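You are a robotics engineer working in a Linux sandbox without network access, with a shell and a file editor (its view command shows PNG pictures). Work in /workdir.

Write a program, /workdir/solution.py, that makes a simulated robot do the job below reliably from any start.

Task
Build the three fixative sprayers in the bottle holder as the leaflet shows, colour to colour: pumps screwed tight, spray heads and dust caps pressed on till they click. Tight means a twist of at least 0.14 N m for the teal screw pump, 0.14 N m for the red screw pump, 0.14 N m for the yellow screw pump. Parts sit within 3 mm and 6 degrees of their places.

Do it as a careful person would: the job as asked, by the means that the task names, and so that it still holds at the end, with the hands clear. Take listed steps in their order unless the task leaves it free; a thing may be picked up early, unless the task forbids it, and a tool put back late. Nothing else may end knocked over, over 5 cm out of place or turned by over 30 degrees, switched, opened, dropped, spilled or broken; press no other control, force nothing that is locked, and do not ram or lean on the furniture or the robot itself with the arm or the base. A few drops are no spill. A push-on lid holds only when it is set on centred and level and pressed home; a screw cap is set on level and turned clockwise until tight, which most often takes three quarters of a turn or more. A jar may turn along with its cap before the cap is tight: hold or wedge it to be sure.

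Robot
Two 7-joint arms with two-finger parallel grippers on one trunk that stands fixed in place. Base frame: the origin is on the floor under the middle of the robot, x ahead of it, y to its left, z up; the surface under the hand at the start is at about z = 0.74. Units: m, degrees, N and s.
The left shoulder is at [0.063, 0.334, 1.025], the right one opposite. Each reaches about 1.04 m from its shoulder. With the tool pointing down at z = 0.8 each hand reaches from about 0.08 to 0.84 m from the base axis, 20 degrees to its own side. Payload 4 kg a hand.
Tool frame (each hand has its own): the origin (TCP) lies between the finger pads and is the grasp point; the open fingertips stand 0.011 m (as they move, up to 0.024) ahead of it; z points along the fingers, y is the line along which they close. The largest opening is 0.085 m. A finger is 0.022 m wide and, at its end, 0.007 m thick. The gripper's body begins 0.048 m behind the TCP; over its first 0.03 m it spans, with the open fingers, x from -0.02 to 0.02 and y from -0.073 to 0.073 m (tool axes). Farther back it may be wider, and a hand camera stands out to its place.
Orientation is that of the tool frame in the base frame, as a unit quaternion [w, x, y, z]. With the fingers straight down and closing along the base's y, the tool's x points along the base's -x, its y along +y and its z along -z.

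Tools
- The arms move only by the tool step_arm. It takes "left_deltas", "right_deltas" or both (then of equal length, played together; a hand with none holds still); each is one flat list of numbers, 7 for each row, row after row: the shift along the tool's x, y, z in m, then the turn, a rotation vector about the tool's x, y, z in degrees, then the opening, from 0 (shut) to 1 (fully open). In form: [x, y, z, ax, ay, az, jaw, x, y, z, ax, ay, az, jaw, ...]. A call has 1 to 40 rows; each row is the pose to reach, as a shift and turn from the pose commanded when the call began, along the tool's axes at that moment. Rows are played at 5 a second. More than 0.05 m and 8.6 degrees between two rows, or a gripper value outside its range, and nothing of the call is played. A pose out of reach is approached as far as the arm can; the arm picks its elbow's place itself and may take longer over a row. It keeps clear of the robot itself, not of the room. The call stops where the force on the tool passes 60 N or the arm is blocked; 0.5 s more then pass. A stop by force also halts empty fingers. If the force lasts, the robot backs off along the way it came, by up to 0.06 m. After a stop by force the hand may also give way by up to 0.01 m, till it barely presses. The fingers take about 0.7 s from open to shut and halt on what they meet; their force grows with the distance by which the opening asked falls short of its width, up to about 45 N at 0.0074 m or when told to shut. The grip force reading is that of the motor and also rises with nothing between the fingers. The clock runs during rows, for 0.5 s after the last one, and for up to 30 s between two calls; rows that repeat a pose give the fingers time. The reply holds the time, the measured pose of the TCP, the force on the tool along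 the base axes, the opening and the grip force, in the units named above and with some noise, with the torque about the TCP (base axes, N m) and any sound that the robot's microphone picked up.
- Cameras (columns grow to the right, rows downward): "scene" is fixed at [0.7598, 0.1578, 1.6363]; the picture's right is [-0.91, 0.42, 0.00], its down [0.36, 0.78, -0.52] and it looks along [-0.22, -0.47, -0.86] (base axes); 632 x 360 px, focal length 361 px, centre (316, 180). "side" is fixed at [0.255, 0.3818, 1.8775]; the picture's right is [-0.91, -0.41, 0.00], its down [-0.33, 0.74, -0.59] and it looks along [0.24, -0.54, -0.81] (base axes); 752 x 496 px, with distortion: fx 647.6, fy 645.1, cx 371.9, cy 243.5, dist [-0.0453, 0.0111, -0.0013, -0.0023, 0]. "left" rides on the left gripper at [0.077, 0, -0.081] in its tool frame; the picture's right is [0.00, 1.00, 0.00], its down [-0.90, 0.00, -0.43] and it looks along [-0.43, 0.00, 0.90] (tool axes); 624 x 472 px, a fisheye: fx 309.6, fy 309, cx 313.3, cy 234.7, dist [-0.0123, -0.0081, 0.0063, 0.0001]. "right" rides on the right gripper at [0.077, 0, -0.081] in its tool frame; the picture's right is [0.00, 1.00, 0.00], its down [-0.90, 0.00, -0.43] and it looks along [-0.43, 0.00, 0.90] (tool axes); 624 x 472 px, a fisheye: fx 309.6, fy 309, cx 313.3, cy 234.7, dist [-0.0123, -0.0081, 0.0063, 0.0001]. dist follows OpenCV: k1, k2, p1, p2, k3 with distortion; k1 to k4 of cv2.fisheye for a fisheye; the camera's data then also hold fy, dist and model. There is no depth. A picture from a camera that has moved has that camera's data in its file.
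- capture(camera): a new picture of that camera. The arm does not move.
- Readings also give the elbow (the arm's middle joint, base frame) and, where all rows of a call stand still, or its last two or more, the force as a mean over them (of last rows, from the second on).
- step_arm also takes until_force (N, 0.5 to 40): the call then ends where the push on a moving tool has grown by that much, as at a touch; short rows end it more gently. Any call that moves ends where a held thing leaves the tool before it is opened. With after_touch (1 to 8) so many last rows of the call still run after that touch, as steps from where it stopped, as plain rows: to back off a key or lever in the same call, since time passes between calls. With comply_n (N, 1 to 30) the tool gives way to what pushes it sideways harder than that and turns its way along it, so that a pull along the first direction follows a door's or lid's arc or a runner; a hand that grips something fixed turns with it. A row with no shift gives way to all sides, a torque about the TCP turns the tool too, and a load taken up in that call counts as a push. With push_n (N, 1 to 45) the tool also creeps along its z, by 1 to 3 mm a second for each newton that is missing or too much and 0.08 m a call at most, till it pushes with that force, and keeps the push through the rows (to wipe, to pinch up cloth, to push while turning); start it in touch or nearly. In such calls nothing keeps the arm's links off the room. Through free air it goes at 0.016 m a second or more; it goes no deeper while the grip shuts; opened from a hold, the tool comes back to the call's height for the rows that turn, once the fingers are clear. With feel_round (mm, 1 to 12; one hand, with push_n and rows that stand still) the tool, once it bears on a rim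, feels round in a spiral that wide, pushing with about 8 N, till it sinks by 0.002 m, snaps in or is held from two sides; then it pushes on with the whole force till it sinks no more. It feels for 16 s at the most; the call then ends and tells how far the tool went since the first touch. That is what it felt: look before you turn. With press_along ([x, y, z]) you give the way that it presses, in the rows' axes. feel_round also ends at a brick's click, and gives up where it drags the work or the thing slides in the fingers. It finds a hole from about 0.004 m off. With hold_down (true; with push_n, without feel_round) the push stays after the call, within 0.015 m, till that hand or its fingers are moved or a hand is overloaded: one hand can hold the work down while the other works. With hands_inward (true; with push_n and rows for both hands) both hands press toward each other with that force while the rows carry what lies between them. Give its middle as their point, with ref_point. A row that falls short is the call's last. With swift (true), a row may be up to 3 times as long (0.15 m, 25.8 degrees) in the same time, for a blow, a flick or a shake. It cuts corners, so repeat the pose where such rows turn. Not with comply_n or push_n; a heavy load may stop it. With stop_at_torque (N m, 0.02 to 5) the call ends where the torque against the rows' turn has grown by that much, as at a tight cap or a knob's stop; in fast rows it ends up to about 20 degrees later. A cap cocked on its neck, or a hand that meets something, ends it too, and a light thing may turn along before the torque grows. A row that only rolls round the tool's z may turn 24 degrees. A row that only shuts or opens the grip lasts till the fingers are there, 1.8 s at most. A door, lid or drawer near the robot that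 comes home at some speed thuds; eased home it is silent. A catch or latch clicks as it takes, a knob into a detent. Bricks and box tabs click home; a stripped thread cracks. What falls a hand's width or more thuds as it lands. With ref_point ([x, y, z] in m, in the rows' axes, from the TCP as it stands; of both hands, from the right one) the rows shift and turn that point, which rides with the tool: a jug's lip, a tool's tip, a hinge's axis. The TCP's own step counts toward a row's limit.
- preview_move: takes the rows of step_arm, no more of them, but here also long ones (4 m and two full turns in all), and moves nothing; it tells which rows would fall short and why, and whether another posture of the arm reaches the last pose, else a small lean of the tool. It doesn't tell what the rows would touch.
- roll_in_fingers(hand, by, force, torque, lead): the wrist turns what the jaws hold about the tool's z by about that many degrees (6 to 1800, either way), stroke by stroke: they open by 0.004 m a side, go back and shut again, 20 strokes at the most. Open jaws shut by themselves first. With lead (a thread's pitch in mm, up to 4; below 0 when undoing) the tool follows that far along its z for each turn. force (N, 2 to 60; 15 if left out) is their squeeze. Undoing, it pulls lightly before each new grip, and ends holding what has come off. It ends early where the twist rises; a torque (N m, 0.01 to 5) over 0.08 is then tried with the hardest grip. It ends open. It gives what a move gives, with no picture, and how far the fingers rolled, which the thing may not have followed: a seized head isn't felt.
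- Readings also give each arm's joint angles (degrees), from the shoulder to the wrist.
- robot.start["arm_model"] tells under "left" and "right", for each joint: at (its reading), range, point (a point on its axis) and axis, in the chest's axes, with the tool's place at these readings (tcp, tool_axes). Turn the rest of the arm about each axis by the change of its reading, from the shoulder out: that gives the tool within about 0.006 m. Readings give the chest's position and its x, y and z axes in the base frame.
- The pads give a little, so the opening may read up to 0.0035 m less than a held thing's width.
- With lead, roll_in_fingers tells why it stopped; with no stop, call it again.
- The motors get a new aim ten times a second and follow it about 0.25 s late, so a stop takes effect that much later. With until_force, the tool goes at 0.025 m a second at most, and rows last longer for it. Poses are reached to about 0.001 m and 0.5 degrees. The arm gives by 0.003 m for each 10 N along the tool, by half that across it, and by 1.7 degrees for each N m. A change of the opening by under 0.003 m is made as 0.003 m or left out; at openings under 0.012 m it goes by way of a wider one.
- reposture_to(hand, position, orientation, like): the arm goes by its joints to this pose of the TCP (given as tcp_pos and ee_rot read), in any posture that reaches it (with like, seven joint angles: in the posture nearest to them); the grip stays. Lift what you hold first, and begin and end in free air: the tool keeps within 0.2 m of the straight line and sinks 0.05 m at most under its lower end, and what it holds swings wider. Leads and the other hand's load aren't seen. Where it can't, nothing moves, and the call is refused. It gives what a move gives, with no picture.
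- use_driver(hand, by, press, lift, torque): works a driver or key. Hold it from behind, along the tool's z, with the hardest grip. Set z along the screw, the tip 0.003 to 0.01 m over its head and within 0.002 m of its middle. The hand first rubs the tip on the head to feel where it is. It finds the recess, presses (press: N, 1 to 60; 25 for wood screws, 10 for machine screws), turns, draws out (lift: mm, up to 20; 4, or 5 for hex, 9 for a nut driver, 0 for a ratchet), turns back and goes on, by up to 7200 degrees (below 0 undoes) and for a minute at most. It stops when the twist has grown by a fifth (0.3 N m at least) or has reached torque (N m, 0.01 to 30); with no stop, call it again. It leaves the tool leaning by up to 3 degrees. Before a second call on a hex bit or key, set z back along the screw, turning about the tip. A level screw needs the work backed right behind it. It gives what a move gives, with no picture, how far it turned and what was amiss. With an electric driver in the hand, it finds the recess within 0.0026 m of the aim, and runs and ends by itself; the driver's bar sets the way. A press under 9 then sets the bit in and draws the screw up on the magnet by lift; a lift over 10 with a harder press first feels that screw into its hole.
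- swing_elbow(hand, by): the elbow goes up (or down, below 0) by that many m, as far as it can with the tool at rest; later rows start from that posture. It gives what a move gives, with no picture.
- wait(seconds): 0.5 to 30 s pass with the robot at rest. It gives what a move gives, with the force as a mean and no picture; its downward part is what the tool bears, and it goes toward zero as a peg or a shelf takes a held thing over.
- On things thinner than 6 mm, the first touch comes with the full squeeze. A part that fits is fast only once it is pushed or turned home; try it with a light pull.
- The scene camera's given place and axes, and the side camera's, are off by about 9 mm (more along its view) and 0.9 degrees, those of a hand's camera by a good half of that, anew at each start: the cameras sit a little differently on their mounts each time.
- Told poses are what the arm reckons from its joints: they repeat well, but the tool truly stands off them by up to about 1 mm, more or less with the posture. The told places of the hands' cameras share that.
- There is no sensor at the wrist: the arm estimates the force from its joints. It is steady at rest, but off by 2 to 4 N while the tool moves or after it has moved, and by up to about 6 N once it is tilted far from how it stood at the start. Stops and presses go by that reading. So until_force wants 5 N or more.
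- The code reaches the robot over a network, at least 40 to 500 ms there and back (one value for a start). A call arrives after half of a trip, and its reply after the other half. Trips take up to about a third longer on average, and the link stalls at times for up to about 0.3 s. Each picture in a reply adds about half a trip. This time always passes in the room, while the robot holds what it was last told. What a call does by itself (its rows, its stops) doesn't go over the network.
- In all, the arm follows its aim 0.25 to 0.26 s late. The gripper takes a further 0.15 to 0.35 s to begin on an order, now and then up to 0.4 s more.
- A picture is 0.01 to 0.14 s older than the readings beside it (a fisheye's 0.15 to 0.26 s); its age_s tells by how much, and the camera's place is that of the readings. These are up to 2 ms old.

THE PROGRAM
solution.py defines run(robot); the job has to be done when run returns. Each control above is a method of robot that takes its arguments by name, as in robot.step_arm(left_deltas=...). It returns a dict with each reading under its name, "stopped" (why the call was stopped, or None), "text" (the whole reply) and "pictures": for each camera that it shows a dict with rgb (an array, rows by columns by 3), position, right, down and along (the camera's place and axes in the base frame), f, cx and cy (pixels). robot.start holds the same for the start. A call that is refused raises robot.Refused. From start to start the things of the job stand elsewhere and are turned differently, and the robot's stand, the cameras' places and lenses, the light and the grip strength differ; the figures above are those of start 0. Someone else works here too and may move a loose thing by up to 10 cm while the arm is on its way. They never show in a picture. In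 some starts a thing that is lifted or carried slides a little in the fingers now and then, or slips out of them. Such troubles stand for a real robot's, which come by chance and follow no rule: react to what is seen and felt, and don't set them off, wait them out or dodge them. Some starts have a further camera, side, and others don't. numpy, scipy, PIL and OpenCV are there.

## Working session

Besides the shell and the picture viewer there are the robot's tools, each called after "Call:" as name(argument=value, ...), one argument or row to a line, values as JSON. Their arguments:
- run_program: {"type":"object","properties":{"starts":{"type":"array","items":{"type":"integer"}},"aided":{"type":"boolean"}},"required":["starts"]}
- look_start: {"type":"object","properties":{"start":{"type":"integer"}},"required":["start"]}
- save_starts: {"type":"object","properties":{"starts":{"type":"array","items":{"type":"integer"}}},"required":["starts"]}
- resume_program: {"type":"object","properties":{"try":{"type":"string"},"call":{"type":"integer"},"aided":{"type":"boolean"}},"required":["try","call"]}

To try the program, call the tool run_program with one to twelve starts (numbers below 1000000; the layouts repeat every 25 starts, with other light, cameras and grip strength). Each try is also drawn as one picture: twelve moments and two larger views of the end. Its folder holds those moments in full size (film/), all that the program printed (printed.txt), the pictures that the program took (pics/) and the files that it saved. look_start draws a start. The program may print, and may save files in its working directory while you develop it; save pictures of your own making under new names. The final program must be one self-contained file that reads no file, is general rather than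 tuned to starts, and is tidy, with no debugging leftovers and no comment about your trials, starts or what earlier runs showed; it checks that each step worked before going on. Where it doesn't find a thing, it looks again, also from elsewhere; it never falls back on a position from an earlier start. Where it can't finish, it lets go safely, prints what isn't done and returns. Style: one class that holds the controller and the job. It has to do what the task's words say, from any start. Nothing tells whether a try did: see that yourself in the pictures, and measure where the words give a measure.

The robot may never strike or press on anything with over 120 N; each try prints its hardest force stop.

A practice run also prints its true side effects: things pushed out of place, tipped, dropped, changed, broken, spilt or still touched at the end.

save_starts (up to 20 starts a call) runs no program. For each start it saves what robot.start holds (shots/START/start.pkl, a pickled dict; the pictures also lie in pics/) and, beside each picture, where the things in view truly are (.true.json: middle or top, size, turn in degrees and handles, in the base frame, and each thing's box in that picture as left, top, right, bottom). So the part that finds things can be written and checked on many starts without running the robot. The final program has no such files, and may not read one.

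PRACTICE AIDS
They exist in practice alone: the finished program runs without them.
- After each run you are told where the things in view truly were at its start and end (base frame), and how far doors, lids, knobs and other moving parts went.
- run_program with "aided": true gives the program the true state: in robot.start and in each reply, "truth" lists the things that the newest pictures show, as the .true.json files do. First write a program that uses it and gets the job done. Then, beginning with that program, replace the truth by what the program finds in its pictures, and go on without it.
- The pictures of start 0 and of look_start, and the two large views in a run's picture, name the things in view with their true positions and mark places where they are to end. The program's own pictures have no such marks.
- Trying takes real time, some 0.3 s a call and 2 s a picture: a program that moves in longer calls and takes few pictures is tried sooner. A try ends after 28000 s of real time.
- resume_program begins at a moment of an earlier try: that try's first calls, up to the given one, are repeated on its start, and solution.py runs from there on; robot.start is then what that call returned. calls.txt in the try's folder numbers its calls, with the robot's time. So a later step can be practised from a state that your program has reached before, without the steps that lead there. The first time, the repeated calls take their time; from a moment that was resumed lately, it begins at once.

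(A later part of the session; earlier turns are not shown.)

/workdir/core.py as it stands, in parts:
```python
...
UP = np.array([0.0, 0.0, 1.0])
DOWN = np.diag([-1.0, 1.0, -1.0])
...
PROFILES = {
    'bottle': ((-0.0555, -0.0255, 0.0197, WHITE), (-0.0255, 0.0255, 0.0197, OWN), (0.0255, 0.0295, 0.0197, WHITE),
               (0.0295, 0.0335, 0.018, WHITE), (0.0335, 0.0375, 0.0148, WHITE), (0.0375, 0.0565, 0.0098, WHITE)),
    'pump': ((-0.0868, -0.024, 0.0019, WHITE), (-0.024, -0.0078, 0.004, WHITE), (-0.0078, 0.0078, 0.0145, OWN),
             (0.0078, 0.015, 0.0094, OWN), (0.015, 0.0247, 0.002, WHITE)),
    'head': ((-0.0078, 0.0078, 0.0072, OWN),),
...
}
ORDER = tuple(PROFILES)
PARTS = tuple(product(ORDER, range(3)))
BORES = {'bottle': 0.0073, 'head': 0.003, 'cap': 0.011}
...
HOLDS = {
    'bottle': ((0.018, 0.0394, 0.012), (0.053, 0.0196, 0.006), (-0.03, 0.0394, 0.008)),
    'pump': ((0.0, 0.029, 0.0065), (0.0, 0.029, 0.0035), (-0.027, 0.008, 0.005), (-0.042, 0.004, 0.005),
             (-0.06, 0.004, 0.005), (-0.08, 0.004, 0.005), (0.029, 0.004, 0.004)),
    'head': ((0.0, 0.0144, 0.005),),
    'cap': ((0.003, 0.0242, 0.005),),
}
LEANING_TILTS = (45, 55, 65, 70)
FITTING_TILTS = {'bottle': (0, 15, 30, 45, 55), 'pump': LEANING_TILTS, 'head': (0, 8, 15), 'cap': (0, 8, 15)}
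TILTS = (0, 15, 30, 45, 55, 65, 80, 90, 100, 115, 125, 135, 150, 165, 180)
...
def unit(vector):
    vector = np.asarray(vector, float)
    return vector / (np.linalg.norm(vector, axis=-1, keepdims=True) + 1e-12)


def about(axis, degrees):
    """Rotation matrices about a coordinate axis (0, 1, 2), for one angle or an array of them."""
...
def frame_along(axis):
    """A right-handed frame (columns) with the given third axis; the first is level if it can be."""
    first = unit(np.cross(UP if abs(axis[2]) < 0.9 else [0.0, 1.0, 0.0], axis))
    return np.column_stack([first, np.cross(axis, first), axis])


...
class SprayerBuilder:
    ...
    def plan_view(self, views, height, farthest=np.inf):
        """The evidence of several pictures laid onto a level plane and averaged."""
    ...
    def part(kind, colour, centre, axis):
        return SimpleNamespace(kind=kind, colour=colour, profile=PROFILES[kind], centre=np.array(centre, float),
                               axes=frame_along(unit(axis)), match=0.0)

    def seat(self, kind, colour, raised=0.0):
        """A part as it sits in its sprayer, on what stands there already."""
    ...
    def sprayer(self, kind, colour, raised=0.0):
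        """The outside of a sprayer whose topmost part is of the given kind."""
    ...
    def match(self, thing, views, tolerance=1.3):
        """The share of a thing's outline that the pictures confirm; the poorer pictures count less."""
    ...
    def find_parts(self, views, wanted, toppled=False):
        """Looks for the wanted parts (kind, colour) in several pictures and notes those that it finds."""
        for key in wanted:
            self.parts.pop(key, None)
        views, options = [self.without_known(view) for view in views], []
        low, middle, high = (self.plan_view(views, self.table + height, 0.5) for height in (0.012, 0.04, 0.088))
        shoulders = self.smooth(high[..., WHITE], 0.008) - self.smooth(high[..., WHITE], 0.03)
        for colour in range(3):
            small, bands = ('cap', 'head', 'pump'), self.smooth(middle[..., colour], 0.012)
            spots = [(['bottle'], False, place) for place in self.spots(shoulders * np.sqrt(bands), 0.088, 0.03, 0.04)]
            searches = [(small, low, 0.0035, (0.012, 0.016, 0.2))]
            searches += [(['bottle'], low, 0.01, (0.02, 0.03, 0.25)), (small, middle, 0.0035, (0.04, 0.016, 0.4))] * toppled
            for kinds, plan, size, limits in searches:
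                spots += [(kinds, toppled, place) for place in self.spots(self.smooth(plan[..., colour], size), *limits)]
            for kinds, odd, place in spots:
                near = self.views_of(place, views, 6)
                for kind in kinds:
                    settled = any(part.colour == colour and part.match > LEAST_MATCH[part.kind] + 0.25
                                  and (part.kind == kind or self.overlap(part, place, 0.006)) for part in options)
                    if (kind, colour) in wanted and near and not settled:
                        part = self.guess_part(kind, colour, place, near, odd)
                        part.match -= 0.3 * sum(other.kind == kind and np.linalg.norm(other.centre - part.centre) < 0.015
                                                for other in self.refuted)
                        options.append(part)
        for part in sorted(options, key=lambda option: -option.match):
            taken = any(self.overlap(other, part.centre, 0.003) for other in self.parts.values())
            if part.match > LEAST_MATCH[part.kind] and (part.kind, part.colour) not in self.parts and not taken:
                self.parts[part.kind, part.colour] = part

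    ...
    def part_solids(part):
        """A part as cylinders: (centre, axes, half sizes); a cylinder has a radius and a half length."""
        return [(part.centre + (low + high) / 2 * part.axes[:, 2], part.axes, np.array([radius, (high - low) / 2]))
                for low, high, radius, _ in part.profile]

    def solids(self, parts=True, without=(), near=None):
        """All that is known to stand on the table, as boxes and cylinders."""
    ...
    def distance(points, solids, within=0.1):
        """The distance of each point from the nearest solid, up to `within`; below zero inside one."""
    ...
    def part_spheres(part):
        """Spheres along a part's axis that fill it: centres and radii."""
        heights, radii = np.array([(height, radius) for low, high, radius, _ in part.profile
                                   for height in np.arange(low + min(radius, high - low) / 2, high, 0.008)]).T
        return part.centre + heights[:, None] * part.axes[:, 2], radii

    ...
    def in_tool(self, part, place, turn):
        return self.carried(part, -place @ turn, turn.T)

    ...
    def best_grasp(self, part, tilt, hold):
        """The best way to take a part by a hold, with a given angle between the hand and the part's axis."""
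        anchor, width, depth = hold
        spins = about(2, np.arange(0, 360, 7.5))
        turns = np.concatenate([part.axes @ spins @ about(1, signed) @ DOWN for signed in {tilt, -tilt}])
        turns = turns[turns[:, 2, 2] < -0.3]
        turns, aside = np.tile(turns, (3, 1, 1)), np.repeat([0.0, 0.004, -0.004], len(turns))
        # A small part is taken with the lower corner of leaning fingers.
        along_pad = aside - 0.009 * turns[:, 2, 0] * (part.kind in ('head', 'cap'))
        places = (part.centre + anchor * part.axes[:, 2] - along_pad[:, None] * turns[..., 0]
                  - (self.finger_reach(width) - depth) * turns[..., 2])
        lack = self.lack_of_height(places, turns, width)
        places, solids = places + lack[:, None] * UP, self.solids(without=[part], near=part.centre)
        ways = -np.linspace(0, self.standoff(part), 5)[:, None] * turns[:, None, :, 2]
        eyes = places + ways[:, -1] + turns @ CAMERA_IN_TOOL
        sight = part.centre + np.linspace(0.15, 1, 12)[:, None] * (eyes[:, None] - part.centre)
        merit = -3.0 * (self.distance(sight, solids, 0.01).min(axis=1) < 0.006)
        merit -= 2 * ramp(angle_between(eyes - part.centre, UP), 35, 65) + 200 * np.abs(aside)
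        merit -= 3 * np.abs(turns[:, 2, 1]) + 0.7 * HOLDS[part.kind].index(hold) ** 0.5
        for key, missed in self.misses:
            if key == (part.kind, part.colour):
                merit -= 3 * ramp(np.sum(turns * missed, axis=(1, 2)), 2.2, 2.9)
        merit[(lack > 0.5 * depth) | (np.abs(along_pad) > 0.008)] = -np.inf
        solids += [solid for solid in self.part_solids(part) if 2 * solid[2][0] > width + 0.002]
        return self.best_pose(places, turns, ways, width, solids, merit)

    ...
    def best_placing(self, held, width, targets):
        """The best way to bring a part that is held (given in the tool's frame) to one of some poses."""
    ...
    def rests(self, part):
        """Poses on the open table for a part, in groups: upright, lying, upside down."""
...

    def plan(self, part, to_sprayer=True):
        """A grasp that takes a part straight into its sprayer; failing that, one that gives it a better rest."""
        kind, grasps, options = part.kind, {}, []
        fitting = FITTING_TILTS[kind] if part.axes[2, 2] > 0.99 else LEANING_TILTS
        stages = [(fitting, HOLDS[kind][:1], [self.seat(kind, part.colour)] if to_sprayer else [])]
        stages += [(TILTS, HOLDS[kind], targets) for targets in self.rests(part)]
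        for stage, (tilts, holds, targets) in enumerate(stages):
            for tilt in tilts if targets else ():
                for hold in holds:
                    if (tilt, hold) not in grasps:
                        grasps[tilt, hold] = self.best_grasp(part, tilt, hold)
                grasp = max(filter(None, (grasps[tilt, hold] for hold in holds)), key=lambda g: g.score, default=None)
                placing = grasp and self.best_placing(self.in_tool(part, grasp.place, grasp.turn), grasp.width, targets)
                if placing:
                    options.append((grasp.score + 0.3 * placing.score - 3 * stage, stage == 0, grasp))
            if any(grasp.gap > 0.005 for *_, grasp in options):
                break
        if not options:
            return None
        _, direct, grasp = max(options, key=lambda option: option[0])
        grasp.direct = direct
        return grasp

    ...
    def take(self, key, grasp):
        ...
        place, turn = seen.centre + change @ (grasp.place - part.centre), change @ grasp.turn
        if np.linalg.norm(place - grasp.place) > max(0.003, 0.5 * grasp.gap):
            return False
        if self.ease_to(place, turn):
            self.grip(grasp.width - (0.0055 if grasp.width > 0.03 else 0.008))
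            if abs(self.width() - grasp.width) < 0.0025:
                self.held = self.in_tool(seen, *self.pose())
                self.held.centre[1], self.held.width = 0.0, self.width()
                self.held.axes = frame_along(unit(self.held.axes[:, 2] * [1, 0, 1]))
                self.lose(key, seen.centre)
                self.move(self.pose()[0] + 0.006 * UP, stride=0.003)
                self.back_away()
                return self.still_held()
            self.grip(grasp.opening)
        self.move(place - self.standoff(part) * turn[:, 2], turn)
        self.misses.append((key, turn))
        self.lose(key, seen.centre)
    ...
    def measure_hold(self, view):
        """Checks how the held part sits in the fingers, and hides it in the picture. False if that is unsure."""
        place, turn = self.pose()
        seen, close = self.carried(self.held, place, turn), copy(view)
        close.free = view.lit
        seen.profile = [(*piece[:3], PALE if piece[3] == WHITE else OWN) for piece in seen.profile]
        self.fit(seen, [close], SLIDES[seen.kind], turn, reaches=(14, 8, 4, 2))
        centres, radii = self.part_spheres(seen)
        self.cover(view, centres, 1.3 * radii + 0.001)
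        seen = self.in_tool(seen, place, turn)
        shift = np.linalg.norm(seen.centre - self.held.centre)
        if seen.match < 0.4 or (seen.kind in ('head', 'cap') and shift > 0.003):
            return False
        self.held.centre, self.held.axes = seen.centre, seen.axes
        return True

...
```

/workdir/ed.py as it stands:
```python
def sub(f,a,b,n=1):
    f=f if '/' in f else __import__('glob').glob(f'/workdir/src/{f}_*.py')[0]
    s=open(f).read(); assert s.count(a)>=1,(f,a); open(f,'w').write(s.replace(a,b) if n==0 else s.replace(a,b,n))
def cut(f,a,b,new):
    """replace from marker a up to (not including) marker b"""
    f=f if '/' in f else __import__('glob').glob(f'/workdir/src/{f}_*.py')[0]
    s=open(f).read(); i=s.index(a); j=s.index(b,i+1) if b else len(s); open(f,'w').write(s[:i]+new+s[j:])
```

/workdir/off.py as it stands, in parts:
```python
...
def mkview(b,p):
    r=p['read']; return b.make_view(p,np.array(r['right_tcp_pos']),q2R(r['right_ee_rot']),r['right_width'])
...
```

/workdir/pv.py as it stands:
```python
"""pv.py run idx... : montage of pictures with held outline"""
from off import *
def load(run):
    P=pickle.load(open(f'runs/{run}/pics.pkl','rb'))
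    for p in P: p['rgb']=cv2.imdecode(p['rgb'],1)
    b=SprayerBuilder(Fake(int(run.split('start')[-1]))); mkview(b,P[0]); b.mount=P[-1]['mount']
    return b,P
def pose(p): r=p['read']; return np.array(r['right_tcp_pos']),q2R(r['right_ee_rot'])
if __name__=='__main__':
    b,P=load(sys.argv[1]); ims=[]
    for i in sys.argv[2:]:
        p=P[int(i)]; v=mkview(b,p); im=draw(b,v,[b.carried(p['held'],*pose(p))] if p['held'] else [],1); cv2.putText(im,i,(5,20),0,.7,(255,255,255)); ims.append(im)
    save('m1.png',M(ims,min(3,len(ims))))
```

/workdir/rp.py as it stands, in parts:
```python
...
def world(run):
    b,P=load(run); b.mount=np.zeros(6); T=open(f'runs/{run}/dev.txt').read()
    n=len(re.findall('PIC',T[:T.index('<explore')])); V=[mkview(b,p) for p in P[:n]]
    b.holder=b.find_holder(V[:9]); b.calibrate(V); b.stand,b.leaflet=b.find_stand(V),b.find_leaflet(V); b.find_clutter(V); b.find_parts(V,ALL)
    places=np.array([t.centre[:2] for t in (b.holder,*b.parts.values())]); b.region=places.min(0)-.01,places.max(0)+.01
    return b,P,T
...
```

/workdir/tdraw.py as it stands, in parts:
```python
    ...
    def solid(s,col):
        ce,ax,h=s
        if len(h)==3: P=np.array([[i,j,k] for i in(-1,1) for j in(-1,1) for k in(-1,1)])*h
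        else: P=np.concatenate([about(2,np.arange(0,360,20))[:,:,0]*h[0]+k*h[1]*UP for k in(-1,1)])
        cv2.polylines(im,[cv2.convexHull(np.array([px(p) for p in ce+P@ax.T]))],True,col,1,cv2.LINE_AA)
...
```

```bash
cd /workdir && sed -i "s#^open('/workdir/core.py','w').write(src)#if not os.path.exists('/workdir/core.py') or open('/workdir/core.py').read()!=src: open(f'/workdir/core{os.getpid()}','w').write(src); os.replace(f'/workdir/core{os.getpid()}','/workdir/core.py')#" off.py; python3 sm.py 024; cat seg.sh
```

```text
024_start1 b0@27:+ | b1@42:+ | b2@57: FORCED#65 thud#66 | b2@67: exT searchT+ | p0@98: FORCED#106 thud#107 | p0@108: exT searchT reloc | p0@136: exT-.... 0.34+ | p1@231: reloc take! | p1@238: exT searchT reloc | p1@267: exT-.... 0.55+ | p2@351: HOLD? ins! | p2@366: exT-.... 0.47+ | h0@456: snap+ | h1@484: snap+ | h2@511: FORCED#520 thud#521 | h2@522: exT searchT NOPLAN >MAKE_ROOM | h2@532: exT searchT NOPLAN >MAKE_ROOM | h2@542: exT searchT NOPLAN >MAKE_ROOM | h2@552: exT searchT NOPLAN >MAKE_ROOM | h2@562: exT searchT NOPLAN >MAKE_ROOM | h2@572: exT searchT NOPLAN >MAKE_ROOM | h2@582: exT searchT NOPLAN >MAKE_ROOM | h2@592: exT searchT NOPLAN >MAKE_ROOM | h2@602: exT searchT NOPLAN >MAKE_ROOM | c0@612: FORCED#620 | c0@622: exT searchT reloc | c0@650: exT snap+ | c1@686: snap+
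024_start2 b0@27:+ | b1@42:+ | b2@57: FORCED#65 | b2@67: repo exT searchT reloc gap0.003 | b2@99: exT+ | p0@121: gap0.004-.... 0.32+ | p1@206: reloc | p1@217: exT FORCED#233 thud#234 | p1@235: exT searchT-.... 0.28+ | p2@335: gap0.001-.... 0.50+ | h0@418: SLIP#425 take! | h0@425: exT searchT reloc | h0@452: exT- snap aboveT+ | h1@508: snap+ | h2@534: exT NOPLAN >MAKE_ROOM | h2@541: exT searchT NOPLAN >MAKE_ROOM | h2@556: exT searchT NOPLAN >MAKE_ROOM | h2@571: exT searchT NOPLAN >MAKE_ROOM | h2@586: exT searchT NOPLAN >MAKE_ROOM | h2@601: exT searchT NOPLAN >MAKE_ROOM | h2@616: exT searchT NOPLAN >MAKE_ROOM | h2@631: exT searchT NOPLAN >MAKE_ROOM | h2@646: exT searchT NOPLAN >MAKE_ROOM | h2@661: exT searchT NOPLAN >MAKE_ROOM | c0@676: FORCED#685 | c0@687: exF exF exF searchF | c0@747: searchF | c0@795: searchF | c0@843: searchF | c1@891: snap+ | c0@915: searchF | c0@963: searchF | c0@1011: searchF | c0@1059: searchF | c0@1107: searchF
024_start3 b0@27:+ | b1@42: SLIP#49 take! | b1@49: exT searchT+ | b2@81: FORCED#89 thud#90 | b2@91: exT searchT SLIP#115 take! | b2@115: exT searchT+ | p0@152: reloc | p0@163: exT FORCED#178 thud#179 | p0@180: exT searchT-.... 0.29+ | p1@281:-.... 0.49+ | p2@359:-.... 0.44+ | h0@437: snap+ | h1@464: FORCED#472 thud#473 | h1@474: exT searchT snap+ | h2@516: snap+ | c0@545: snap+ | c1@569: snap+ | c2@593: FORCED#601 thud#602 | c2@603: exT searchT gap0.003+ snap aboveT+
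024_start4 b0@27:+ | b1@42: FORCED#50 thud#51 | b1@52: exT searchT reloc gap0.001 | b1@80: exT+ | b2@103:+ | p0@118: gap0.003 FORCED#126 thud#127 | p0@128: exT searchT reloc | p0@156: exT-.... 0.28+ | p1@249: reloc | p1@261: exT-.... 0.42+ | p2@358: reloc | p2@370: exT-.... 0.33+ | h0@465: exT reloc | h0@483: exT+ snap aboveT+ | h1@534: snap+ | h2@562: FORCED#570 thud#571 | h2@572: exT searchT+ snap aboveT+ | c0@635: exT snap+ | c1@666: exT FORCED#681 thud#682 | c1@683: exT searchT+ snap aboveT+ | c2@740: snap+
#!/bin/bash
# seg.sh run from to [width]
awk -v a=$2 -v b=$3 '{ if (match($0,/^ *#[0-9]+/)) { s=substr($0,RSTART,RLENGTH); gsub(/[ #]/,"",s); n=s+0 } if (n>=a && n<=b) print }' runs/$1/dev.txt | sed -E "s/^ +//; s/np\.float64//g; s/ q \[[^]]*\]//; s/\{'until_force': ([0-9]+)\}/uf\1/; s/\{'push_n': ([0-9]+), 'stop_at_torque': [0-9.]+\}/pn\1/; s/ \(right hand\): the force on the tool changed.*/ force/; s/, / /g; s/  +/ /g" | cut -c1-${4:-170}
```

```bash
cd /workdir && ./seg.sh 024_start1 528 533 220; ./seg.sh 024_start2 534 542 220 | grep -v "step\|PIC"; cat > rw.py <<'EOF'
from rp import *
def state(run,upto):
    """world from the log up to a call number"""
    f=f'ws_{run}.pkl'
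    if os.path.exists(f): b,T=pickle.load(open(f,'rb'))
    else: b,P,T=world(run); b.robot=None; pickle.dump((b,T),open(f,'wb'))
    for l in T.split('\n'):
        m=re.match(r'\s*#(\d+)',l)
        if m and int(m.group(1))>upto: break
        m=re.match(r'\s*>fit_part (\w+) (\d)',l)
        if m: key=(m.group(1),int(m.group(2)))
        m=re.match(r"\s*>plan ([a-z]+)(\d) \[([^\]]*)\] ax \[([^\]]*)\]",l)
        if m: b.parts[m.group(1),int(m.group(2))]=b.part(m.group(1),int(m.group(2)),np.array(m.group(3).split(),float),np.array(m.group(4).split(),float))
        if '<insert True' in l: b.parts.pop(key,None); b.sprayers[key[1]]=b.sprayer(*key)
    return b
EOF
cat > t5.py <<'EOF'
from rw import *
for run,n,key in (('024_start1',533,('head',2)),('024_start2',542,('head',2))):
    b=state(run,n); p=b.parts[key]; print(p.centre,p.axes[:,2],b.plan(p),b.holder.centre,b.leaflet.centre,b.leaflet.axes[:,0])
    for t in TILTS:
        g=b.best_grasp(p,t,HOLDS[p.kind][0])
        if g: print(t,g.gap,g.turn[:,2],[bool(b.best_placing(b.in_tool(p,g.place,g.turn),g.width,T)) for T in b.rests(p)])
EOF
python3 t5.py
```

```text
#528 PIC 83
#529 step 24 1255.9 [0.6316 -0.4399 0.9088] F [-1.5 -3.2 -0.8] Tz -0.29 w 0.0853 
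#530 PIC 84
>find_parts [4] [1]
<find_parts None ['head2 [ 0.5498 -0.3538 0.7466] ax [-0. 0. 1.] m 0.83 | err [ 0.8 -0.8 -1.4] tilt 0/0']
>examine ('head' 2)
#531 step 17 1262.1 [0.5218 -0.353 0.8235] F [0.6 -1.7 -2.5] Tz 0.04 w 0.0853 
#532 PIC 85
>hollowness head2 [ 0.5501 -0.3537 0.7471] ax [0. 0. 1.] m 0.91 | err [ 1.1 -0.7 -0.9] tilt 0/0 1 [1]
<hollowness 1.0313519 
>hollowness head2 [ 0.5501 -0.3537 0.7471] ax [0. 0. 1.] m 0.91 | err [ 1.1 -0.7 -0.9] tilt 0/0 -1 [1]
<hollowness 1.12 
<examine True 
<search True 
>plan head2 [ 0.5501 -0.3537 0.7471] ax [0. 0. 1.] m 0.91 | err [ 1.1 -0.7 -0.9] tilt 0/0
<plan None 
>make_room head2 [ 0.5501 -0.3537 0.7471] ax [0. 0. 1.] m 0.91 | err [ 1.1 -0.7 -0.9] tilt 0/0
<make_room None 
<fit_part False 
>fit_part head 2
>search ('head' 2)
#533 step 20 1267.6 [0.5503 -0.4222 0.9441] F [-1.8 -2.5 -2.0] Tz -0.08 w 0.0853 
see head1+0.0 m 0.86 socket off [-0. 0.3 0.1] b[ 599 -289 804]t0 p[ 599 -289 823]t0 h[ 599 -289 880]t1
see head1+0.006 m 0.64 socket off [-0.2 0.5 0. ] b[ 599 -289 804]t0 p[ 599 -289 823]t0 h[ 599 -289 880]t1
see pump1+0.0 m 0.70 socket off [-0.3 0.4 0. ] b[ 599 -289 804]t0 p[ 599 -289 823]t0
<inspect True 
<fit_part True 
>fit_part head 2
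>examine ('head' 2)
>hollowness head2 [ 0.7778 -0.0772 0.7468] ax [-0.61 0.79 0.02] m 0.94 | err [-0.2 0.8 -0.2] tilt 89/90 1 [3]
<hollowness 1.000155 
>hollowness head2 [ 0.7778 -0.0772 0.7468] ax [-0.61 0.79 0.02] m 0.94 | err [-0.2 0.8 -0.2] tilt 89/90 -1 [3]
<hollowness 1.12 
<examine True 
>plan head2 [ 0.7778 -0.0772 0.7468] ax [-0.61 0.79 0.02] m 0.94 | err [-0.2 0.8 -0.2] tilt 89/90
<plan None 
>make_room head2 [ 0.7778 -0.0772 0.7468] ax [-0.61 0.79 0.02] m 0.94 | err [-0.2 0.8 -0.2] tilt 89/90
<make_room None 
<fit_part False 
>fit_part head 2
>search ('head' 2)
[ 0.55  -0.354  0.747] [0. 0. 1.] None [ 0.6   -0.341  0.769] [ 0.788 -0.341  0.744] [ 1. -0.  0.]
[ 0.778 -0.077  0.747] [-0.611  0.791  0.02 ] None [ 0.599 -0.289  0.769] [ 0.786 -0.289  0.745] [ 1. -0.  0.]
```

```bash
cd /workdir && cat > tmc.py <<'EOF'
"""Monte Carlo: can parts that came to rest against things be taken?"""
from rw import *
rng=np.random.default_rng(int(sys.argv[1])); kinds=sys.argv[2].split(','); N=int(sys.argv[3]); res={}; t0=time.time(); bad=[]
for i in range(N):
    run=f'024_start{rng.integers(1,5)}'; b=state(run,0); kind=kinds[i%len(kinds)]; st=ORDER.index(kind); c=int(rng.integers(3))
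    for k,cc in PARTS:
        if ORDER.index(k)<st or (k==kind and cc<c): b.parts.pop((k,cc)); b.sprayers[cc]=b.sprayer(k,cc)
    b.parts.pop((kind,c)); S=b.solids(); prof=PROFILES[kind]; R=max(p[2] for p in prof)
    while True:
        xy=rng.uniform(b.region[0],b.region[1]); u=rng.random(); d=about(2,rng.uniform(0,360))[:,0]
        mode='lying' if u<.6 or kind in('pump',) else 'up' if u<.8 or kind=='bottle' else 'inv'
        ax={'lying':np.cross(d,UP),'up':UP,'inv':-UP}[mode]; z=R if mode=='lying' else -prof[0][0]
        if kind=='pump': ax=unit(ax+0.12*UP)
        p=b.part(kind,c,[*xy,b.table+z],ax)
        def gap(p): C,r=b.part_spheres(p); return (b.distance(C,S)-r).min()
        if gap(p)>0.002: break
    touch=False
    for _ in range(int(rng.uniform(20,120))):
        p.centre+=0.001*d
        if gap(p)<0.0005: touch=True; break
    if touch:
        if mode=='lying' and kind!='pump' and rng.random()<.6:
            C,r=b.part_spheres(p); q=C[(b.distance(C,S)-r).argmin()]; n=unit([(b.distance(q[None]+e*1e-4,S)-b.distance(q[None],S))[0] for e in np.eye(3)]*np.array([1,1,0])); 
            if np.linalg.norm(n)>.5: p.axes=frame_along(np.cross(n,UP)*rng.choice([-1,1]))
            for _ in range(80):
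                if gap(p)<0.0005: p.centre+=0.001*n
        p.centre-=d*rng.exponential(0.004)
    b.parts[kind,c]=p; g=b.plan(p); loose=b.distance(b.part_spheres(p)[0],[s for o in b.parts.values() if o is not p for s in b.part_solids(o)]).min()<0.04
    r='direct' if g and g.direct else 'reloc' if g else 'none-loose' if loose else 'NONE'
    res.setdefault((kind,touch),[]).append(r)
    if r=='NONE': bad.append(f"{kind} {mode} {run[-1]} h{((p.centre-b.holder.centre)[:2]*1000).round()} s{(((p.centre-b.stand.centre)@b.stand.axes)[:2]*1000).round()} {p.centre[:2].round(2)} ax{p.axes[:2,2].round(1)}")
from collections import Counter
for k in sorted(res): print(k,dict(Counter(res[k])))
print('\n'.join(bad)); print('s/plan',(time.time()-t0)/N)
EOF
python3 -c "
from rw import *
for s in (3,4): state(f'024_start{s}',0)"; (timeout 560 python3 tmc.py 1 head 100 > o1.txt & timeout 560 python3 tmc.py 2 cap 100 > o2.txt; wait); cat o1.txt o2.txt
```

```text
('head', False) {'reloc': 24, 'direct': 43, 'NONE': 7, 'none-loose': 1}
('head', True) {'none-loose': 4, 'NONE': 14, 'direct': 3, 'reloc': 4}
head lying 1 h[ 53. 134.] s[203. 322.] [ 0.65 -0.21] ax[-0. -1.]
head lying 4 h[-13. 156.] s[-44. 424.] [ 0.59 -0.18] ax[-0.9 -0.4]
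head lying 1 h[ 176. -154.] s[244.  11.] [ 0.78 -0.5 ] ax[ 0.2 -1. ]
head lying 2 h[  52. -102.] s[ 24. 201.] [ 0.65 -0.39] ax[0. 1.]
head lying 2 h[171. 148.] s[ 68. 475.] [ 0.77 -0.14] ax[ 0.5 -0.9]
head up 1 h[-26. 138.] s[128. 348.] [ 0.57 -0.2 ] ax[0. 0.]
head lying 3 h[ 168. -356.] s[139. -87.] [ 0.77 -0.7 ] ax[-0. -1.]
head up 1 h[48. 80.] s[184. 272.] [ 0.65 -0.26] ax[0. 0.]
head inv 4 h[  31. -138.] s[  0. 130.] [ 0.63 -0.48] ax[-0. -0.]
head lying 1 h[171. -33.] s[271. 129.] [ 0.77 -0.37] ax[-0. -1.]
head lying 1 h[-154. -205.] s[-88.  52.] [ 0.45 -0.55] ax[-0.9 -0.5]
head lying 1 h[-50.  39.] s[ 78. 259.] [ 0.55 -0.3 ] ax[-0. -1.]
head lying 3 h[-55.  77.] s[-86. 345.] [ 0.55 -0.26] ax[ 0.6 -0.8]
head up 3 h[124. 390.] s[ 92. 659.] [0.72 0.05] ax[0. 0.]
head lying 2 h[ 56. -97.] s[ 26. 207.] [ 0.66 -0.39] ax[1.  0.1]
head inv 2 h[ 50. -51.] s[  7. 250.] [ 0.65 -0.34] ax[-0. -0.]
head lying 1 h[  19. -150.] s[94. 58.] [ 0.62 -0.49] ax[0. 1.]
head lying 3 h[197. 238.] s[165. 507.] [ 0.8 -0.1] ax[-0.9 -0.5]
head lying 2 h[171.  -5.] s[111. 328.] [ 0.77 -0.29] ax[ 0.9 -0.4]
head lying 1 h[167. -58.] s[261. 106.] [ 0.77 -0.4 ] ax[0. 1.]
head up 3 h[  49. -105.] s[ 18. 163.] [ 0.65 -0.44] ax[0. 0.]
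s/plan 0.2356966495513916
('cap', False) {'direct': 46, 'reloc': 25, 'NONE': 1}
('cap', True) {'NONE': 13, 'reloc': 5, 'direct': 7, 'none-loose': 3}
cap lying 3 h[57. 86.] s[ 26. 355.] [ 0.66 -0.25] ax[-0.1  1. ]
cap lying 4 h[ -60. -102.] s[-91. 166.] [ 0.54 -0.44] ax[ 0.9 -0.4]
cap lying 4 h[ -54. -136.] s[-85. 132.] [ 0.54 -0.48] ax[ 0.8 -0.6]
cap lying 1 h[ 61. 127.] s[209. 313.] [ 0.66 -0.21] ax[-0.8  0.6]
cap lying 1 h[ -53. -173.] s[18. 55.] [ 0.55 -0.51] ax[-1.  -0.3]
cap lying 1 h[ -36. -166.] s[37. 57.] [ 0.56 -0.51] ax[-0.6 -0.8]
cap lying 1 h[60. 52.] s[188. 241.] [ 0.66 -0.29] ax[0.6 0.8]
cap lying 1 h[171. 104.] s[309. 261.] [ 0.77 -0.24] ax[-0. -1.]
cap lying 2 h[-66. -49.] s[-104.  219.] [ 0.53 -0.34] ax[-0. -1.]
cap lying 1 h[ 200. -338.] s[ 216. -172.] [ 0.8  -0.68] ax[-0.5 -0.9]
cap lying 3 h[ 39. 144.] s[  8. 412.] [ 0.64 -0.2 ] ax[ 1. -0.]
cap lying 2 h[ 171. -164.] s[155. 176.] [ 0.77 -0.45] ax[-0. -1.]
cap lying 3 h[-13. 378.] s[-45. 646.] [0.59 0.04] ax[ 1. -0.]
cap lying 1 h[  25. -271.] s[ 66. -60.] [ 0.63 -0.61] ax[1.  0.3]
s/plan 0.27246497631072997
```

```bash
cd /workdir && cat > e9.py <<'EOF'
from ed import *
sub('a',"""    'head': ((0.0, 0.0144, 0.005),),
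    'cap': ((0.003, 0.0242, 0.005),),
}
""","""    'head': ((0.0, 0.0144, 0.005), (0.0055, 0.0144, 0.0035), (-0.0055, 0.0144, 0.0035)),
    'cap': ((0.003, 0.0242, 0.005), (0.0115, 0.0242, 0.0035), (-0.0115, 0.0242, 0.0035)),
}
END_TO_END = {'head': (0.0, 0.0156, 0.001), 'cap': (0.0, 0.0284, 0.001)}
""")
sub('f','''        spins = about(2, np.arange(0, 360, 7.5))
        turns = np.concatenate([part.axes @ spins @ about(1, signed) @ DOWN for signed in {tilt, -tilt}])
        turns = turns[turns[:, 2, 2] < -0.3]
        turns, aside = np.tile(turns, (3, 1, 1)), np.repeat([0.0, 0.004, -0.004], len(turns))
''','''        spins, across = about(2, np.arange(0, 360, 7.5)), hold in HOLDS[part.kind]
        turns = np.concatenate([part.axes @ spins @ about(int(across), signed) @ DOWN for signed in {tilt, -tilt}])
        turns = turns[turns[:, 2, 2] < -0.3]
        turns, aside = np.tile(turns, (7, 1, 1)), np.repeat(0.004 * np.arange(-3, 4), len(turns))
''')
sub('f',"0.7 * HOLDS[part.kind].index(hold) ** 0.5","0.7 * (HOLDS[part.kind].index(hold) ** 0.5 if across else 1)")
sub('f',"merit[(lack > 0.5 * depth) | (np.abs(along_pad) > 0.008)] = -np.inf","merit[(lack > (0.5 * depth if across else 0.004)) | (np.abs(along_pad) > 0.0085)] = -np.inf")
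sub('f',"solids += [solid for solid in self.part_solids(part) if 2 * solid[2][0] > width + 0.002]","solids += [solid for solid in self.part_solids(part) if 2 * solid[2][0] > width + 0.002]")
sub('f',"""            for tilt in tilts if targets else ():
                for hold in holds:
""","""            choices = [(tilt, holds) for tilt in tilts] + [(90, [END_TO_END[kind]])] * (stage > 0) if kind in END_TO_END else [(tilt, holds) for tilt in tilts]
            for tilt, holds in choices if targets else ():
                for hold in holds:
""")
sub('g',"self.held.axes = frame_along(unit(self.held.axes[:, 2] * [1, 0, 1]))","axis = self.held.axes[:, 2]\n                self.held.axes = frame_along(unit(axis * ([1, 0, 1] if abs(axis[1]) < 0.7 else [0, 1, 0])))")
EOF
python3 e9.py; python3 -c "import off"; (timeout 560 python3 tmc.py 1 head 100 > o1.txt & timeout 560 python3 tmc.py 2 cap 100 > o2.txt; wait); cat o1.txt o2.txt
```

```text
('head', False) {'reloc': 30, 'direct': 44, 'NONE': 1}
('head', True) {'reloc': 19, 'direct': 3, 'NONE': 2, 'none-loose': 1}
head lying 3 h[-55.  77.] s[-86. 345.] [ 0.55 -0.26] ax[ 0.6 -0.8]
head lying 1 h[  19. -150.] s[94. 58.] [ 0.62 -0.49] ax[0. 1.]
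head lying 3 h[197. 238.] s[165. 507.] [ 0.8 -0.1] ax[-0.9 -0.5]
s/plan 0.48567131996154783
('cap', False) {'direct': 46, 'reloc': 26}
('cap', True) {'reloc': 21, 'direct': 7}

s/plan 0.5112965655326843
```

```bash
cd /workdir && cat > e10.py <<'EOF'
from ed import *
sub('a',"END_TO_END = {'head': (0.0, 0.0156, 0.001), 'cap': (0.0, 0.0284, 0.001)}","END_TO_END = {'head': ((0.0, 0.0156, 0.004),), 'cap': ((0.0, 0.0284, 0.004),)}")
sub('f',"if across else 0.004))","if across else depth + 0.003))")
cut('f','    def plan(self, part','        if not options:','''    def plan(self, part, to_sprayer=True):
        """A grasp that takes a part straight into its sprayer; failing that, one that gives it a better rest."""
        kind, grasps, options = part.kind, {}, []
        fitting = [(tilt, HOLDS[kind][:1]) for tilt in (FITTING_TILTS[kind] if part.axes[2, 2] > 0.99 else LEANING_TILTS)]
        any_way = [(tilt, HOLDS[kind]) for tilt in TILTS] + [(90, END_TO_END.get(kind, ()))]
        stages = [(fitting, [self.seat(kind, part.colour)] if to_sprayer else [])]
        stages += [(any_way, targets) for targets in self.rests(part)]
        for stage, (choices, targets) in enumerate(stages):
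            for tilt, holds in choices if targets else ():
                for hold in holds:
                    if (tilt, hold) not in grasps:
                        grasps[tilt, hold] = self.best_grasp(part, tilt, hold)
                grasp = max(filter(None, (grasps[tilt, hold] for hold in holds)), key=lambda g: g.score, default=None)
                placing = grasp and self.best_placing(self.in_tool(part, grasp.place, grasp.turn), grasp.width, targets)
                if placing:
                    options.append((grasp.score + 0.3 * placing.score - 3 * stage, stage == 0, grasp))
            if any(grasp.gap > 0.005 for *_, grasp in options):
                break
''')
sub('d',"""            searches += [(['bottle'], low, 0.01, (0.02, 0.03, 0.25)), (small, middle, 0.0035, (0.04, 0.016, 0.4))] * toppled
""","""            if toppled:
                searches += [(['bottle'], low, 0.01, (0.02, 0.03, 0.25)), (small, middle, 0.0035, (0.04, 0.016, 0.4)),
                             (small, top, 0.0035, (0.104, 0.016, 0.5))]
""")
sub('d',"low, middle, high = (self.plan_view(views, self.table + height, 0.5) for height in (0.012, 0.04, 0.088))","low, middle, high, top = (self.plan_view(views, self.table + z, 0.5) for z in (0.012, 0.04, 0.088, 0.104))")
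EOF
python3 e10.py; python3 -c "import off"; (timeout 560 python3 tmc.py 1 bottle 80 > o1.txt & timeout 560 python3 tmc.py 2 pump 80 > o2.txt; wait); cat o1.txt o2.txt
cat > t6.py <<'EOF'
from rw import *
run='024_start2'; b=state(run,686); _,P=load(run); b.parts.pop(('cap',0)); idx=[i for i,p in enumerate(P) if 686<p['call']<698]; print(idx)
V=[mkview(b,P[i]) for i in idx]; b.find_parts(V,[('cap',0)],True); p=b.parts.get(('cap',0)); print(p.centre,p.axes[:,2],p.match); g=b.plan(p); print(g.gap,g.direct)
for run,n,key in (('024_start1',533,('head',2)),('024_start2',542,('head',2))):
    b=state(run,n); g=b.plan(b.parts[key]); print(g.gap,g.direct,g.turn[:,2],g.width)
EOF
python3 t6.py
```

```text
('bottle', False) {'direct': 48, 'reloc': 1}
('bottle', True) {'direct': 24, 'reloc': 7}

s/plan 0.3874504417181015
('pump', False) {'direct': 35, 'reloc': 5}
('pump', True) {'reloc': 19, 'direct': 21}

s/plan 0.5262375980615616
[146, 147, 148, 149, 150]
[ 0.53  -0.588  0.846] [ 0. -0.  1.] 0.9965570663467315
0.013822976000838302 True
0.0010648567383394827 True [ 0.  0. -1.] 0.0144
0.004738179109412488 False [ 0.423 -0.548 -0.721] 0.0144
```

```bash
cd /workdir && cat > e11.py <<'EOF'
from ed import *
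sub('f',"""        turns, aside = np.tile(turns, (7, 1, 1)), np.repeat(0.004 * np.arange(-3, 4), len(turns))
        # A small part is taken with the lower corner of leaning fingers.
        along_pad = aside - 0.009 * turns[:, 2, 0] * (part.kind in ('head', 'cap'))
""","""        small = part.kind in SMALL
        asides = 0.004 * (np.arange(-3, 4) if small else np.arange(-1, 2))
        turns, aside = np.tile(turns, (len(asides), 1, 1)), np.repeat(asides, len(turns))
        # A small part is taken with the lower corner of leaning fingers.
        along_pad = aside - 0.009 * turns[:, 2, 0] * small
""")
sub('f',"part.kind in ('head', 'cap')","part.kind in SMALL",0)
sub('g',"part.kind in ('head', 'cap')","part.kind in SMALL",0)
sub('g',"seen.kind in ('head', 'cap')","seen.kind in SMALL",0)
sub('a',"ORDER = tuple(PROFILES)\n","ORDER, SMALL = tuple(PROFILES), ('head', 'cap')\n")
EOF
python3 e11.py; python3 -c "import off"; (timeout 560 python3 tmc.py 3 bottle,pump 160 > o1.txt & timeout 560 python3 tmc.py 4 head,cap 160 > o2.txt; wait); cat o1.txt o2.txt; ./seg.sh 024_start1 351 366 200 | grep -v "step"; ./seg.sh 024_start1 231 238 200;  ./seg.sh 024_start2 452 490 170 | grep -v "hollow"
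```

```text
('bottle', False) {'direct': 33, 'reloc': 3}
('bottle', True) {'reloc': 13, 'direct': 31}
('pump', False) {'direct': 35, 'reloc': 9}
('pump', True) {'direct': 19, 'reloc': 17}

s/plan 0.37783325016498565
('cap', False) {'direct': 43, 'reloc': 18}
('cap', True) {'direct': 4, 'reloc': 14, 'NONE': 1}
('head', False) {'direct': 34, 'reloc': 22, 'NONE': 1}
('head', True) {'none-loose': 1, 'reloc': 17, 'direct': 3, 'NONE': 2}
head lying 4 h[ -69. -265.] s[-100.    3.] [ 0.53 -0.6 ] ax[-0.8 -0.6]
head lying 4 h[ 57. -79.] s[ 26. 189.] [ 0.66 -0.42] ax[0.6 0.8]
head lying 3 h[174.  49.] s[143. 318.] [ 0.77 -0.29] ax[ 0.6 -0.8]
cap lying 3 h[-58.   2.] s[-89. 270.] [ 0.54 -0.34] ax[-0. -1.]
s/plan 0.4220833510160446
#351 PIC 64
see pump1+0.0 m 0.84 socket off [ 0.9 -0.3 0. ] b[ 600 -340 804]t0 p[ 600 -340 823]t0
see pump1+0.006 m 0.54 socket off [ 0.3 0.4 -0. ] b[ 600 -340 804]t0 p[ 600 -340 823]t0
see bottle1+0.0 m 0.54 socket off [ 0.6 -0.1 0. ] b[ 600 -340 804]t0
<inspect True 
<fit_part True 
>fit_part pump 2
>plan pump2 [ 0.5257 -0.714 0.754 ] ax [-0.92 -0.4 0.03] m 0.92 | err [ 0.8 -0.7 0.2] tilt 88/88
<plan pose [ 0.5206 -0.7166 0.7709] z [ 0.28 0.14 -0.95] x [0.87 0.37 0.32] w 0.029 open 0.047 gap 0.027 True 
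>take
#353 PIC 65
>confirm pump2 [ 0.5257 -0.714 0.754 ] ax [-0.92 -0.4 0.03] m 0.92 | err [ 0.8 -0.7 0.2] tilt 88/88 .
<confirm pump2 [ 0.5254 -0.7144 0.754 ] ax [-0.92 -0.4 0.05] m 0.93 | err [ 0.6 -1.1 -0.4] tilt 87/88 
<take True 
>insert
#361 PIC 66
EXPECT [0.0001 0. 0.018 ] [-0.94 -0. -0.34] pump2 [ 0.5998 -0.4262 0.9681] ax [-0. -0. 1.] m 0.93 | err [-0.1 1.8 0.3] tilt 0/2
>measure_hold .
<measure_hold False [0.0001 0. 0.018 ] [-0.94 -0. -0.34] pump2 [ 0.5998 -0.4262 0.9681] ax [-0. -0. 1.] m 0.93 | err [-0.1 1.8 0.3] tilt 0/2
<insert False 
>put_down
<put_down None 
<fit_part False 
>fit_part pump 2
>examine ('pump' 2)
#231 PIC 47
see pump0+0.0 m 0.81 socket off [ 0.4 -1.2 0. ] b[ 600 -255 804]t0 p[ 600 -255 823]t0
see pump0+0.006 m 0.52 socket off [-0.1 -0.3 -0. ] b[ 600 -255 804]t0 p[ 600 -255 823]t0
see bottle0+0.0 m 0.49 socket off [ 0.3 -0.9 0. ] b[ 600 -255 804]t0
<inspect True 
<fit_part True 
>fit_part pump 1
>plan pump1 [ 0.6478 -0.5335 0.7537] ax [ 0.93 -0.38 0.03] m 0.82 | err [ 1.3 -0.9 -0.2] tilt 88/88
<plan pose [ 0.6778 -0.5457 0.7756] z [ 0.03 -0.01 -1. ] x [ 0.93 -0.38 0.03] w 0.004 open 0.022 gap 0.007 False 
>take
#232 step 27 565.7 [0.6768 -0.5449 0.835] F [-0.4 -3.3 -0.8] Tz -0.05 w 0.0224 
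#233 PIC 48
>confirm pump1 [ 0.6478 -0.5335 0.7537] ax [ 0.93 -0.38 0.03] m 0.82 | err [ 1.3 -0.9 -0.2] tilt 88/88 .
<confirm pump1 [ 0.6484 -0.5342 0.7536] ax [ 0.93 -0.38 0.04] m 0.91 | err [ 2. -1.6 -0.7] tilt 88/88 
#234 step 12 uf8 569.3 [0.6778 -0.5468 0.7832] F [0.9 -3.0 -0.3] Tz 0.09 w 0.0224 
#235 step 3 uf8 570.8 [0.6784 -0.5459 0.7759] F [0.1 -2.5 0.7] Tz 0.13 w 0.0224 
#236 step 4 572.8 [0.6785 -0.5459 0.776] F [0.0 -2.7 0.5] Tz 0.03 w 0.0 
#237 step 4 575.0 [0.6785 -0.5459 0.7761] F [0.0 -2.9 0.4] Tz 0.03 w 0.0221 
#238 step 4 576.5 [0.6754 -0.5459 0.8362] F [-1.0 -0.9 -0.2] Tz -0.02 w 0.0221 
<take False 
<fit_part False 
>fit_part pump 1
>search ('pump' 1)
#452 step 7 1142.9 [0.5704 0.0146 0.8288] F [2.7 -0.7 -1.6] Tz -0.18 w 0.0326 
<put_down None 
<fit_part False 
>fit_part head 0
>examine ('head' 0)
#453 step 25 1149.4 [0.5888 -0.0123 0.8198] F [0.8 0.6 0.4] Tz 0.22 w 0.0853 
#454 step 6 1151.4 [0.5915 -0.0175 0.8188] F [2.4 1.6 -0.6] Tz 0.34 w 0.0853 
#455 PIC 69
#456 step 19 1156.6 [0.5281 -0.0124 0.8182] F [1.4 0.2 -1.9] Tz -0.23 w 0.0853 
#457 PIC 70
#458 step 19 1161.9 [0.5475 0.0466 0.8178] F [0.4 -0.8 -1.5] Tz -0.16 w 0.0853 
#459 PIC 71
<examine True 
>plan head0 [0.5701 0.0154 0.7469] ax [-0.59 0.8 -0.07] m 0.96 | err [ 0.1 0.4 -0.1] tilt 94/90
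<plan pose [0.5692 0.0162 0.77 ] z [ 0.25 -0.32 -0.91] x [ 0.54 -0.74 0.41] w 0.014 open 0.032 gap 0.024 True 
>take
#460 step 25 1169.2 [0.5536 0.0364 0.8246] F [0.0 -0.9 -1.8] Tz -0.07 w 0.0323 
#461 step 5 1171.0 [0.554 0.0362 0.824] F [0.5 -2.1 -2.3] Tz -0.03 w 0.0323 
#462 PIC 72
>confirm head0 [0.5701 0.0154 0.7469] ax [-0.59 0.8 -0.07] m 0.96 | err [ 0.1 0.4 -0.1] tilt 94/90 .
<confirm head0 [0.5694 0.0156 0.7469] ax [-0.57 0.82 -0.04] m 0.94 | err [-0.6 0.6 -0.1] tilt 92/90 
#463 step 12 uf8 1174.8 [0.5675 0.0178 0.7761] F [1.2 -2.0 -1.1] Tz -0.05 w 0.0323 
#464 step 3 uf8 1176.3 [0.5687 0.0157 0.77] F [-1.3 -2.2 -0.7] Tz 0.07 w 0.0323 
#465 step 4 1178.5 [0.5686 0.0158 0.7703] F [-1.2 -2.2 -0.7] Tz 0.1 w 0.015 
#466 step 4 1180.2 [0.5684 0.0156 0.7764] F [-0.2 -1.6 -0.9] Tz -0.14 w 0.015 
#467 step 8 1182.7 [0.5686 0.0162 0.8567] F [0.4 -1.6 -1.3] Tz -0.03 w 0.015 
<take True 
>insert
#468 step 26 1188.7 [0.5806 -0.153 0.9085] F [-1.2 -0.4 0.8] Tz 0.0 w 0.015 
#469 step 7 1191.0 [0.584 -0.1883 0.919] F [0.3 0.7 -1.0] Tz -0.39 w 0.015 
#470 PIC 73
EXPECT [-0.0082 0. 0.022 ] [-0.941 0. -0.339] head0 [ 0.6006 -0.2049 0.9192] ax [ 0. -0. 1.] m 0.94 | err [ 0.6 -0.9 1.2] tilt 0/2
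>measure_hold .
<measure_hold True [-0.007 0.0008 0.022 ] [-0.941 0. -0.339] head0 [ 0.6009 -0.204 0.9181] ax [ 0. -0. 1.] m 0.94 | err [0.9 0. 0.1] tilt 0/2
see pump0+0.0 m 0.58 socket off [-0.7 0.9 0.2] b[ 599 -205 804]t0 p[ 599 -205 823]t0
>press_on [ 0.5817 -0.1875 0.8863] . [ 0.5817 -0.1875 0.9083]
#471 step 2 1192.8 [0.581 -0.1876 0.9085] F [-1.5 0.2 -2.5] Tz -0.04 w 0.015 
#472 step 4 uf6 1194.5 [0.5816 -0.1869 0.8962] F [-0.7 0.0 -0.7] Tz -0.06 w 0.015 
#473 step 3 uf6 1195.9 [0.5818 -0.1876 0.8891] F [0.8 0.1 0.0] Tz -0.33 w 0.015 
>bear_down 28
#474 step 2 1197.2 [0.5822 -0.1873 0.8885] F [0.2 0.5 2.4] Tz -0.32 w 0.015 
#475 step 2 1198.4 [0.582 -0.1878 0.8879] F [0.4 1.3 4.1] Tz -0.21 w 0.015 
#476 step 2 1199.7 [0.5819 -0.1877 0.8874] F [0.8 1.0 5.3] Tz -0.16 w 0.015 
#477 step 2 1200.9 [0.5813 -0.1879 0.8869] F [1.1 1.4 8.2] Tz -0.32 w 0.015 
#478 step 2 1202.2 [0.5818 -0.188 0.8866] F [0.3 0.6 11.9] Tz -0.29 w 0.015 
#479 step 2 1203.4 [0.5817 -0.1881 0.8865] F [0.2 -1.1 14.0] Tz -0.24 w 0.015 
#480 step 2 1204.7 [0.5816 -0.1879 0.8865] F [-0.3 -2.0 15.9] Tz -0.15 w 0.015 
#481 step 2 1205.9 [0.5812 -0.1876 0.8867] F [0.6 -1.5 19.4] Tz -0.26 w 0.015 
#482 step 2 1207.2 [0.5817 -0.1875 0.8863] F [-0.7 -1.6 22.4] Tz -0.15 w 0.015 
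#483 step 2 1208.4 [0.5817 -0.1878 0.8863] F [-0.4 -2.1 26.4] Tz -0.03 w 0.015 
#484 step 2 1209.7 [0.5816 -0.1875 0.8863] F [-0.8 -2.4 27.8] Tz -0.14 w 0.015 
<bear_down None 
#485 step 4 1211.3 [0.5823 -0.1883 0.8869] F [-1.7 0.0 1.1] Tz -0.05 w 0.015 
<press_on True 
#486 step 4 1213.4 [0.5825 -0.1881 0.8863] F [-1.1 -0.4 -1.7] Tz -0.06 w 0.0333 
#487 step 7 1215.7 [0.5426 -0.148 0.909] F [0.2 1.1 -2.5] Tz -0.51 w 0.0326 
<insert True 
>inspect head 0
#488 step 11 1219.9 [0.5684 -0.1513 0.9492] F [-0.8 -1.8 -0.9] Tz -0.03 w 0.0853 
#489 PIC 74
see head0+0.0 m 0.77 socket off [-0.5 0.2 0. ] b[ 599 -205 804]t0 p[ 599 -205 823]t0 h[ 599 -205 885]t1
see head0+0.006 m 0.81 socket off [-0.7 0.6 -0.1] b[ 599 -205 804]t0 p[ 599 -205 823]t0 h[ 599 -205 885]t1
see pump0+0.0 m 0.77 socket off [-0.5 0.2 0. ] b[ 599 -205 804]t0 p[ 599 -205 823]t0
<inspect False 
>press_from_above head 0
#490 step 22 1226.6 [0.599 -0.2034 0.9516] F [0.1 -0.8 -0.5] Tz 0.02 w 0.0 
```

```bash
cd /workdir && ./seg.sh 024_start1 238 250 200 | grep "find_parts\|examine"; cat > tin.py <<'EOF'
import re,sys,glob
rows={}
for f in [f for r in sys.argv[1:] for f in sorted(glob.glob(f'runs/{r}*/dev.txt'))]:
    for m in re.finditer(r'>inspect (\w+) (\d)(.*?)<inspect (\w+)',open(f).read(),re.S):
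        S=re.findall(r'see \S+ m (\S+) socket off \[[^\]]*\] (.*)',m.group(3))
        if not S: continue
        z=re.findall(r'\[ *\d+ +-?\d+ +(\d+)\]',S[-3][1])[-1]
        rows.setdefault((m.group(1),z),[]).append('/'.join(s[0][2:] for s in S[-3:])+'*'*(len(S)>3))
for k in sorted(rows): print(k,' '.join(rows[k]))
EOF
python3 tin.py 024; python3 pv.py 024_start1 66
```

```text
>find_parts [5] [1]
<find_parts None ['pump1 [ 0.6464 -0.5342 0.7536] ax [ 0.92 -0.39 0.03] m 0.81 | err [ 1.1 -1.2 -0.3] tilt 88/88']
>examine ('pump' 1)
('bottle', '804') 82/71/82 90/81/90 87/75/87 88/81/88 89/79/89 85/78/85 72/63/72 88/80/88 87/80/87 87/76/87 87/80/87 89/81/89
('cap', '878') 83/71/60 84/73/62 81/71/62 72/60/49 79/67/56 78/66/55 86/75/65 81/70/60 86/75/64
('cap', '879') 77/68/54 84/68/59
('head', '880') 83/63/69 86/66/72 83/62/71 86/64/70 73/53/55 84/62/69 77/58/61 84/63/69 81/61/67 86/67/72
('head', '884') 76/66/73 75/66/71
('head', '885') 77/81/77
('pump', '823') 81/52/49 84/54/54 83/53/52 86/55/56 84/54/52 87/57/55 66/47/39 76/51/50 75/49/46 84/54/54 81/54/50 84/61/54
('pump', '829') 46/78/41 53/84/47 52/83/46 50/84/48 54/85/49 51/82/47 46/70/34 54/83/47 55/82/50 48/83/49 51/81/45 57/86/52
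```

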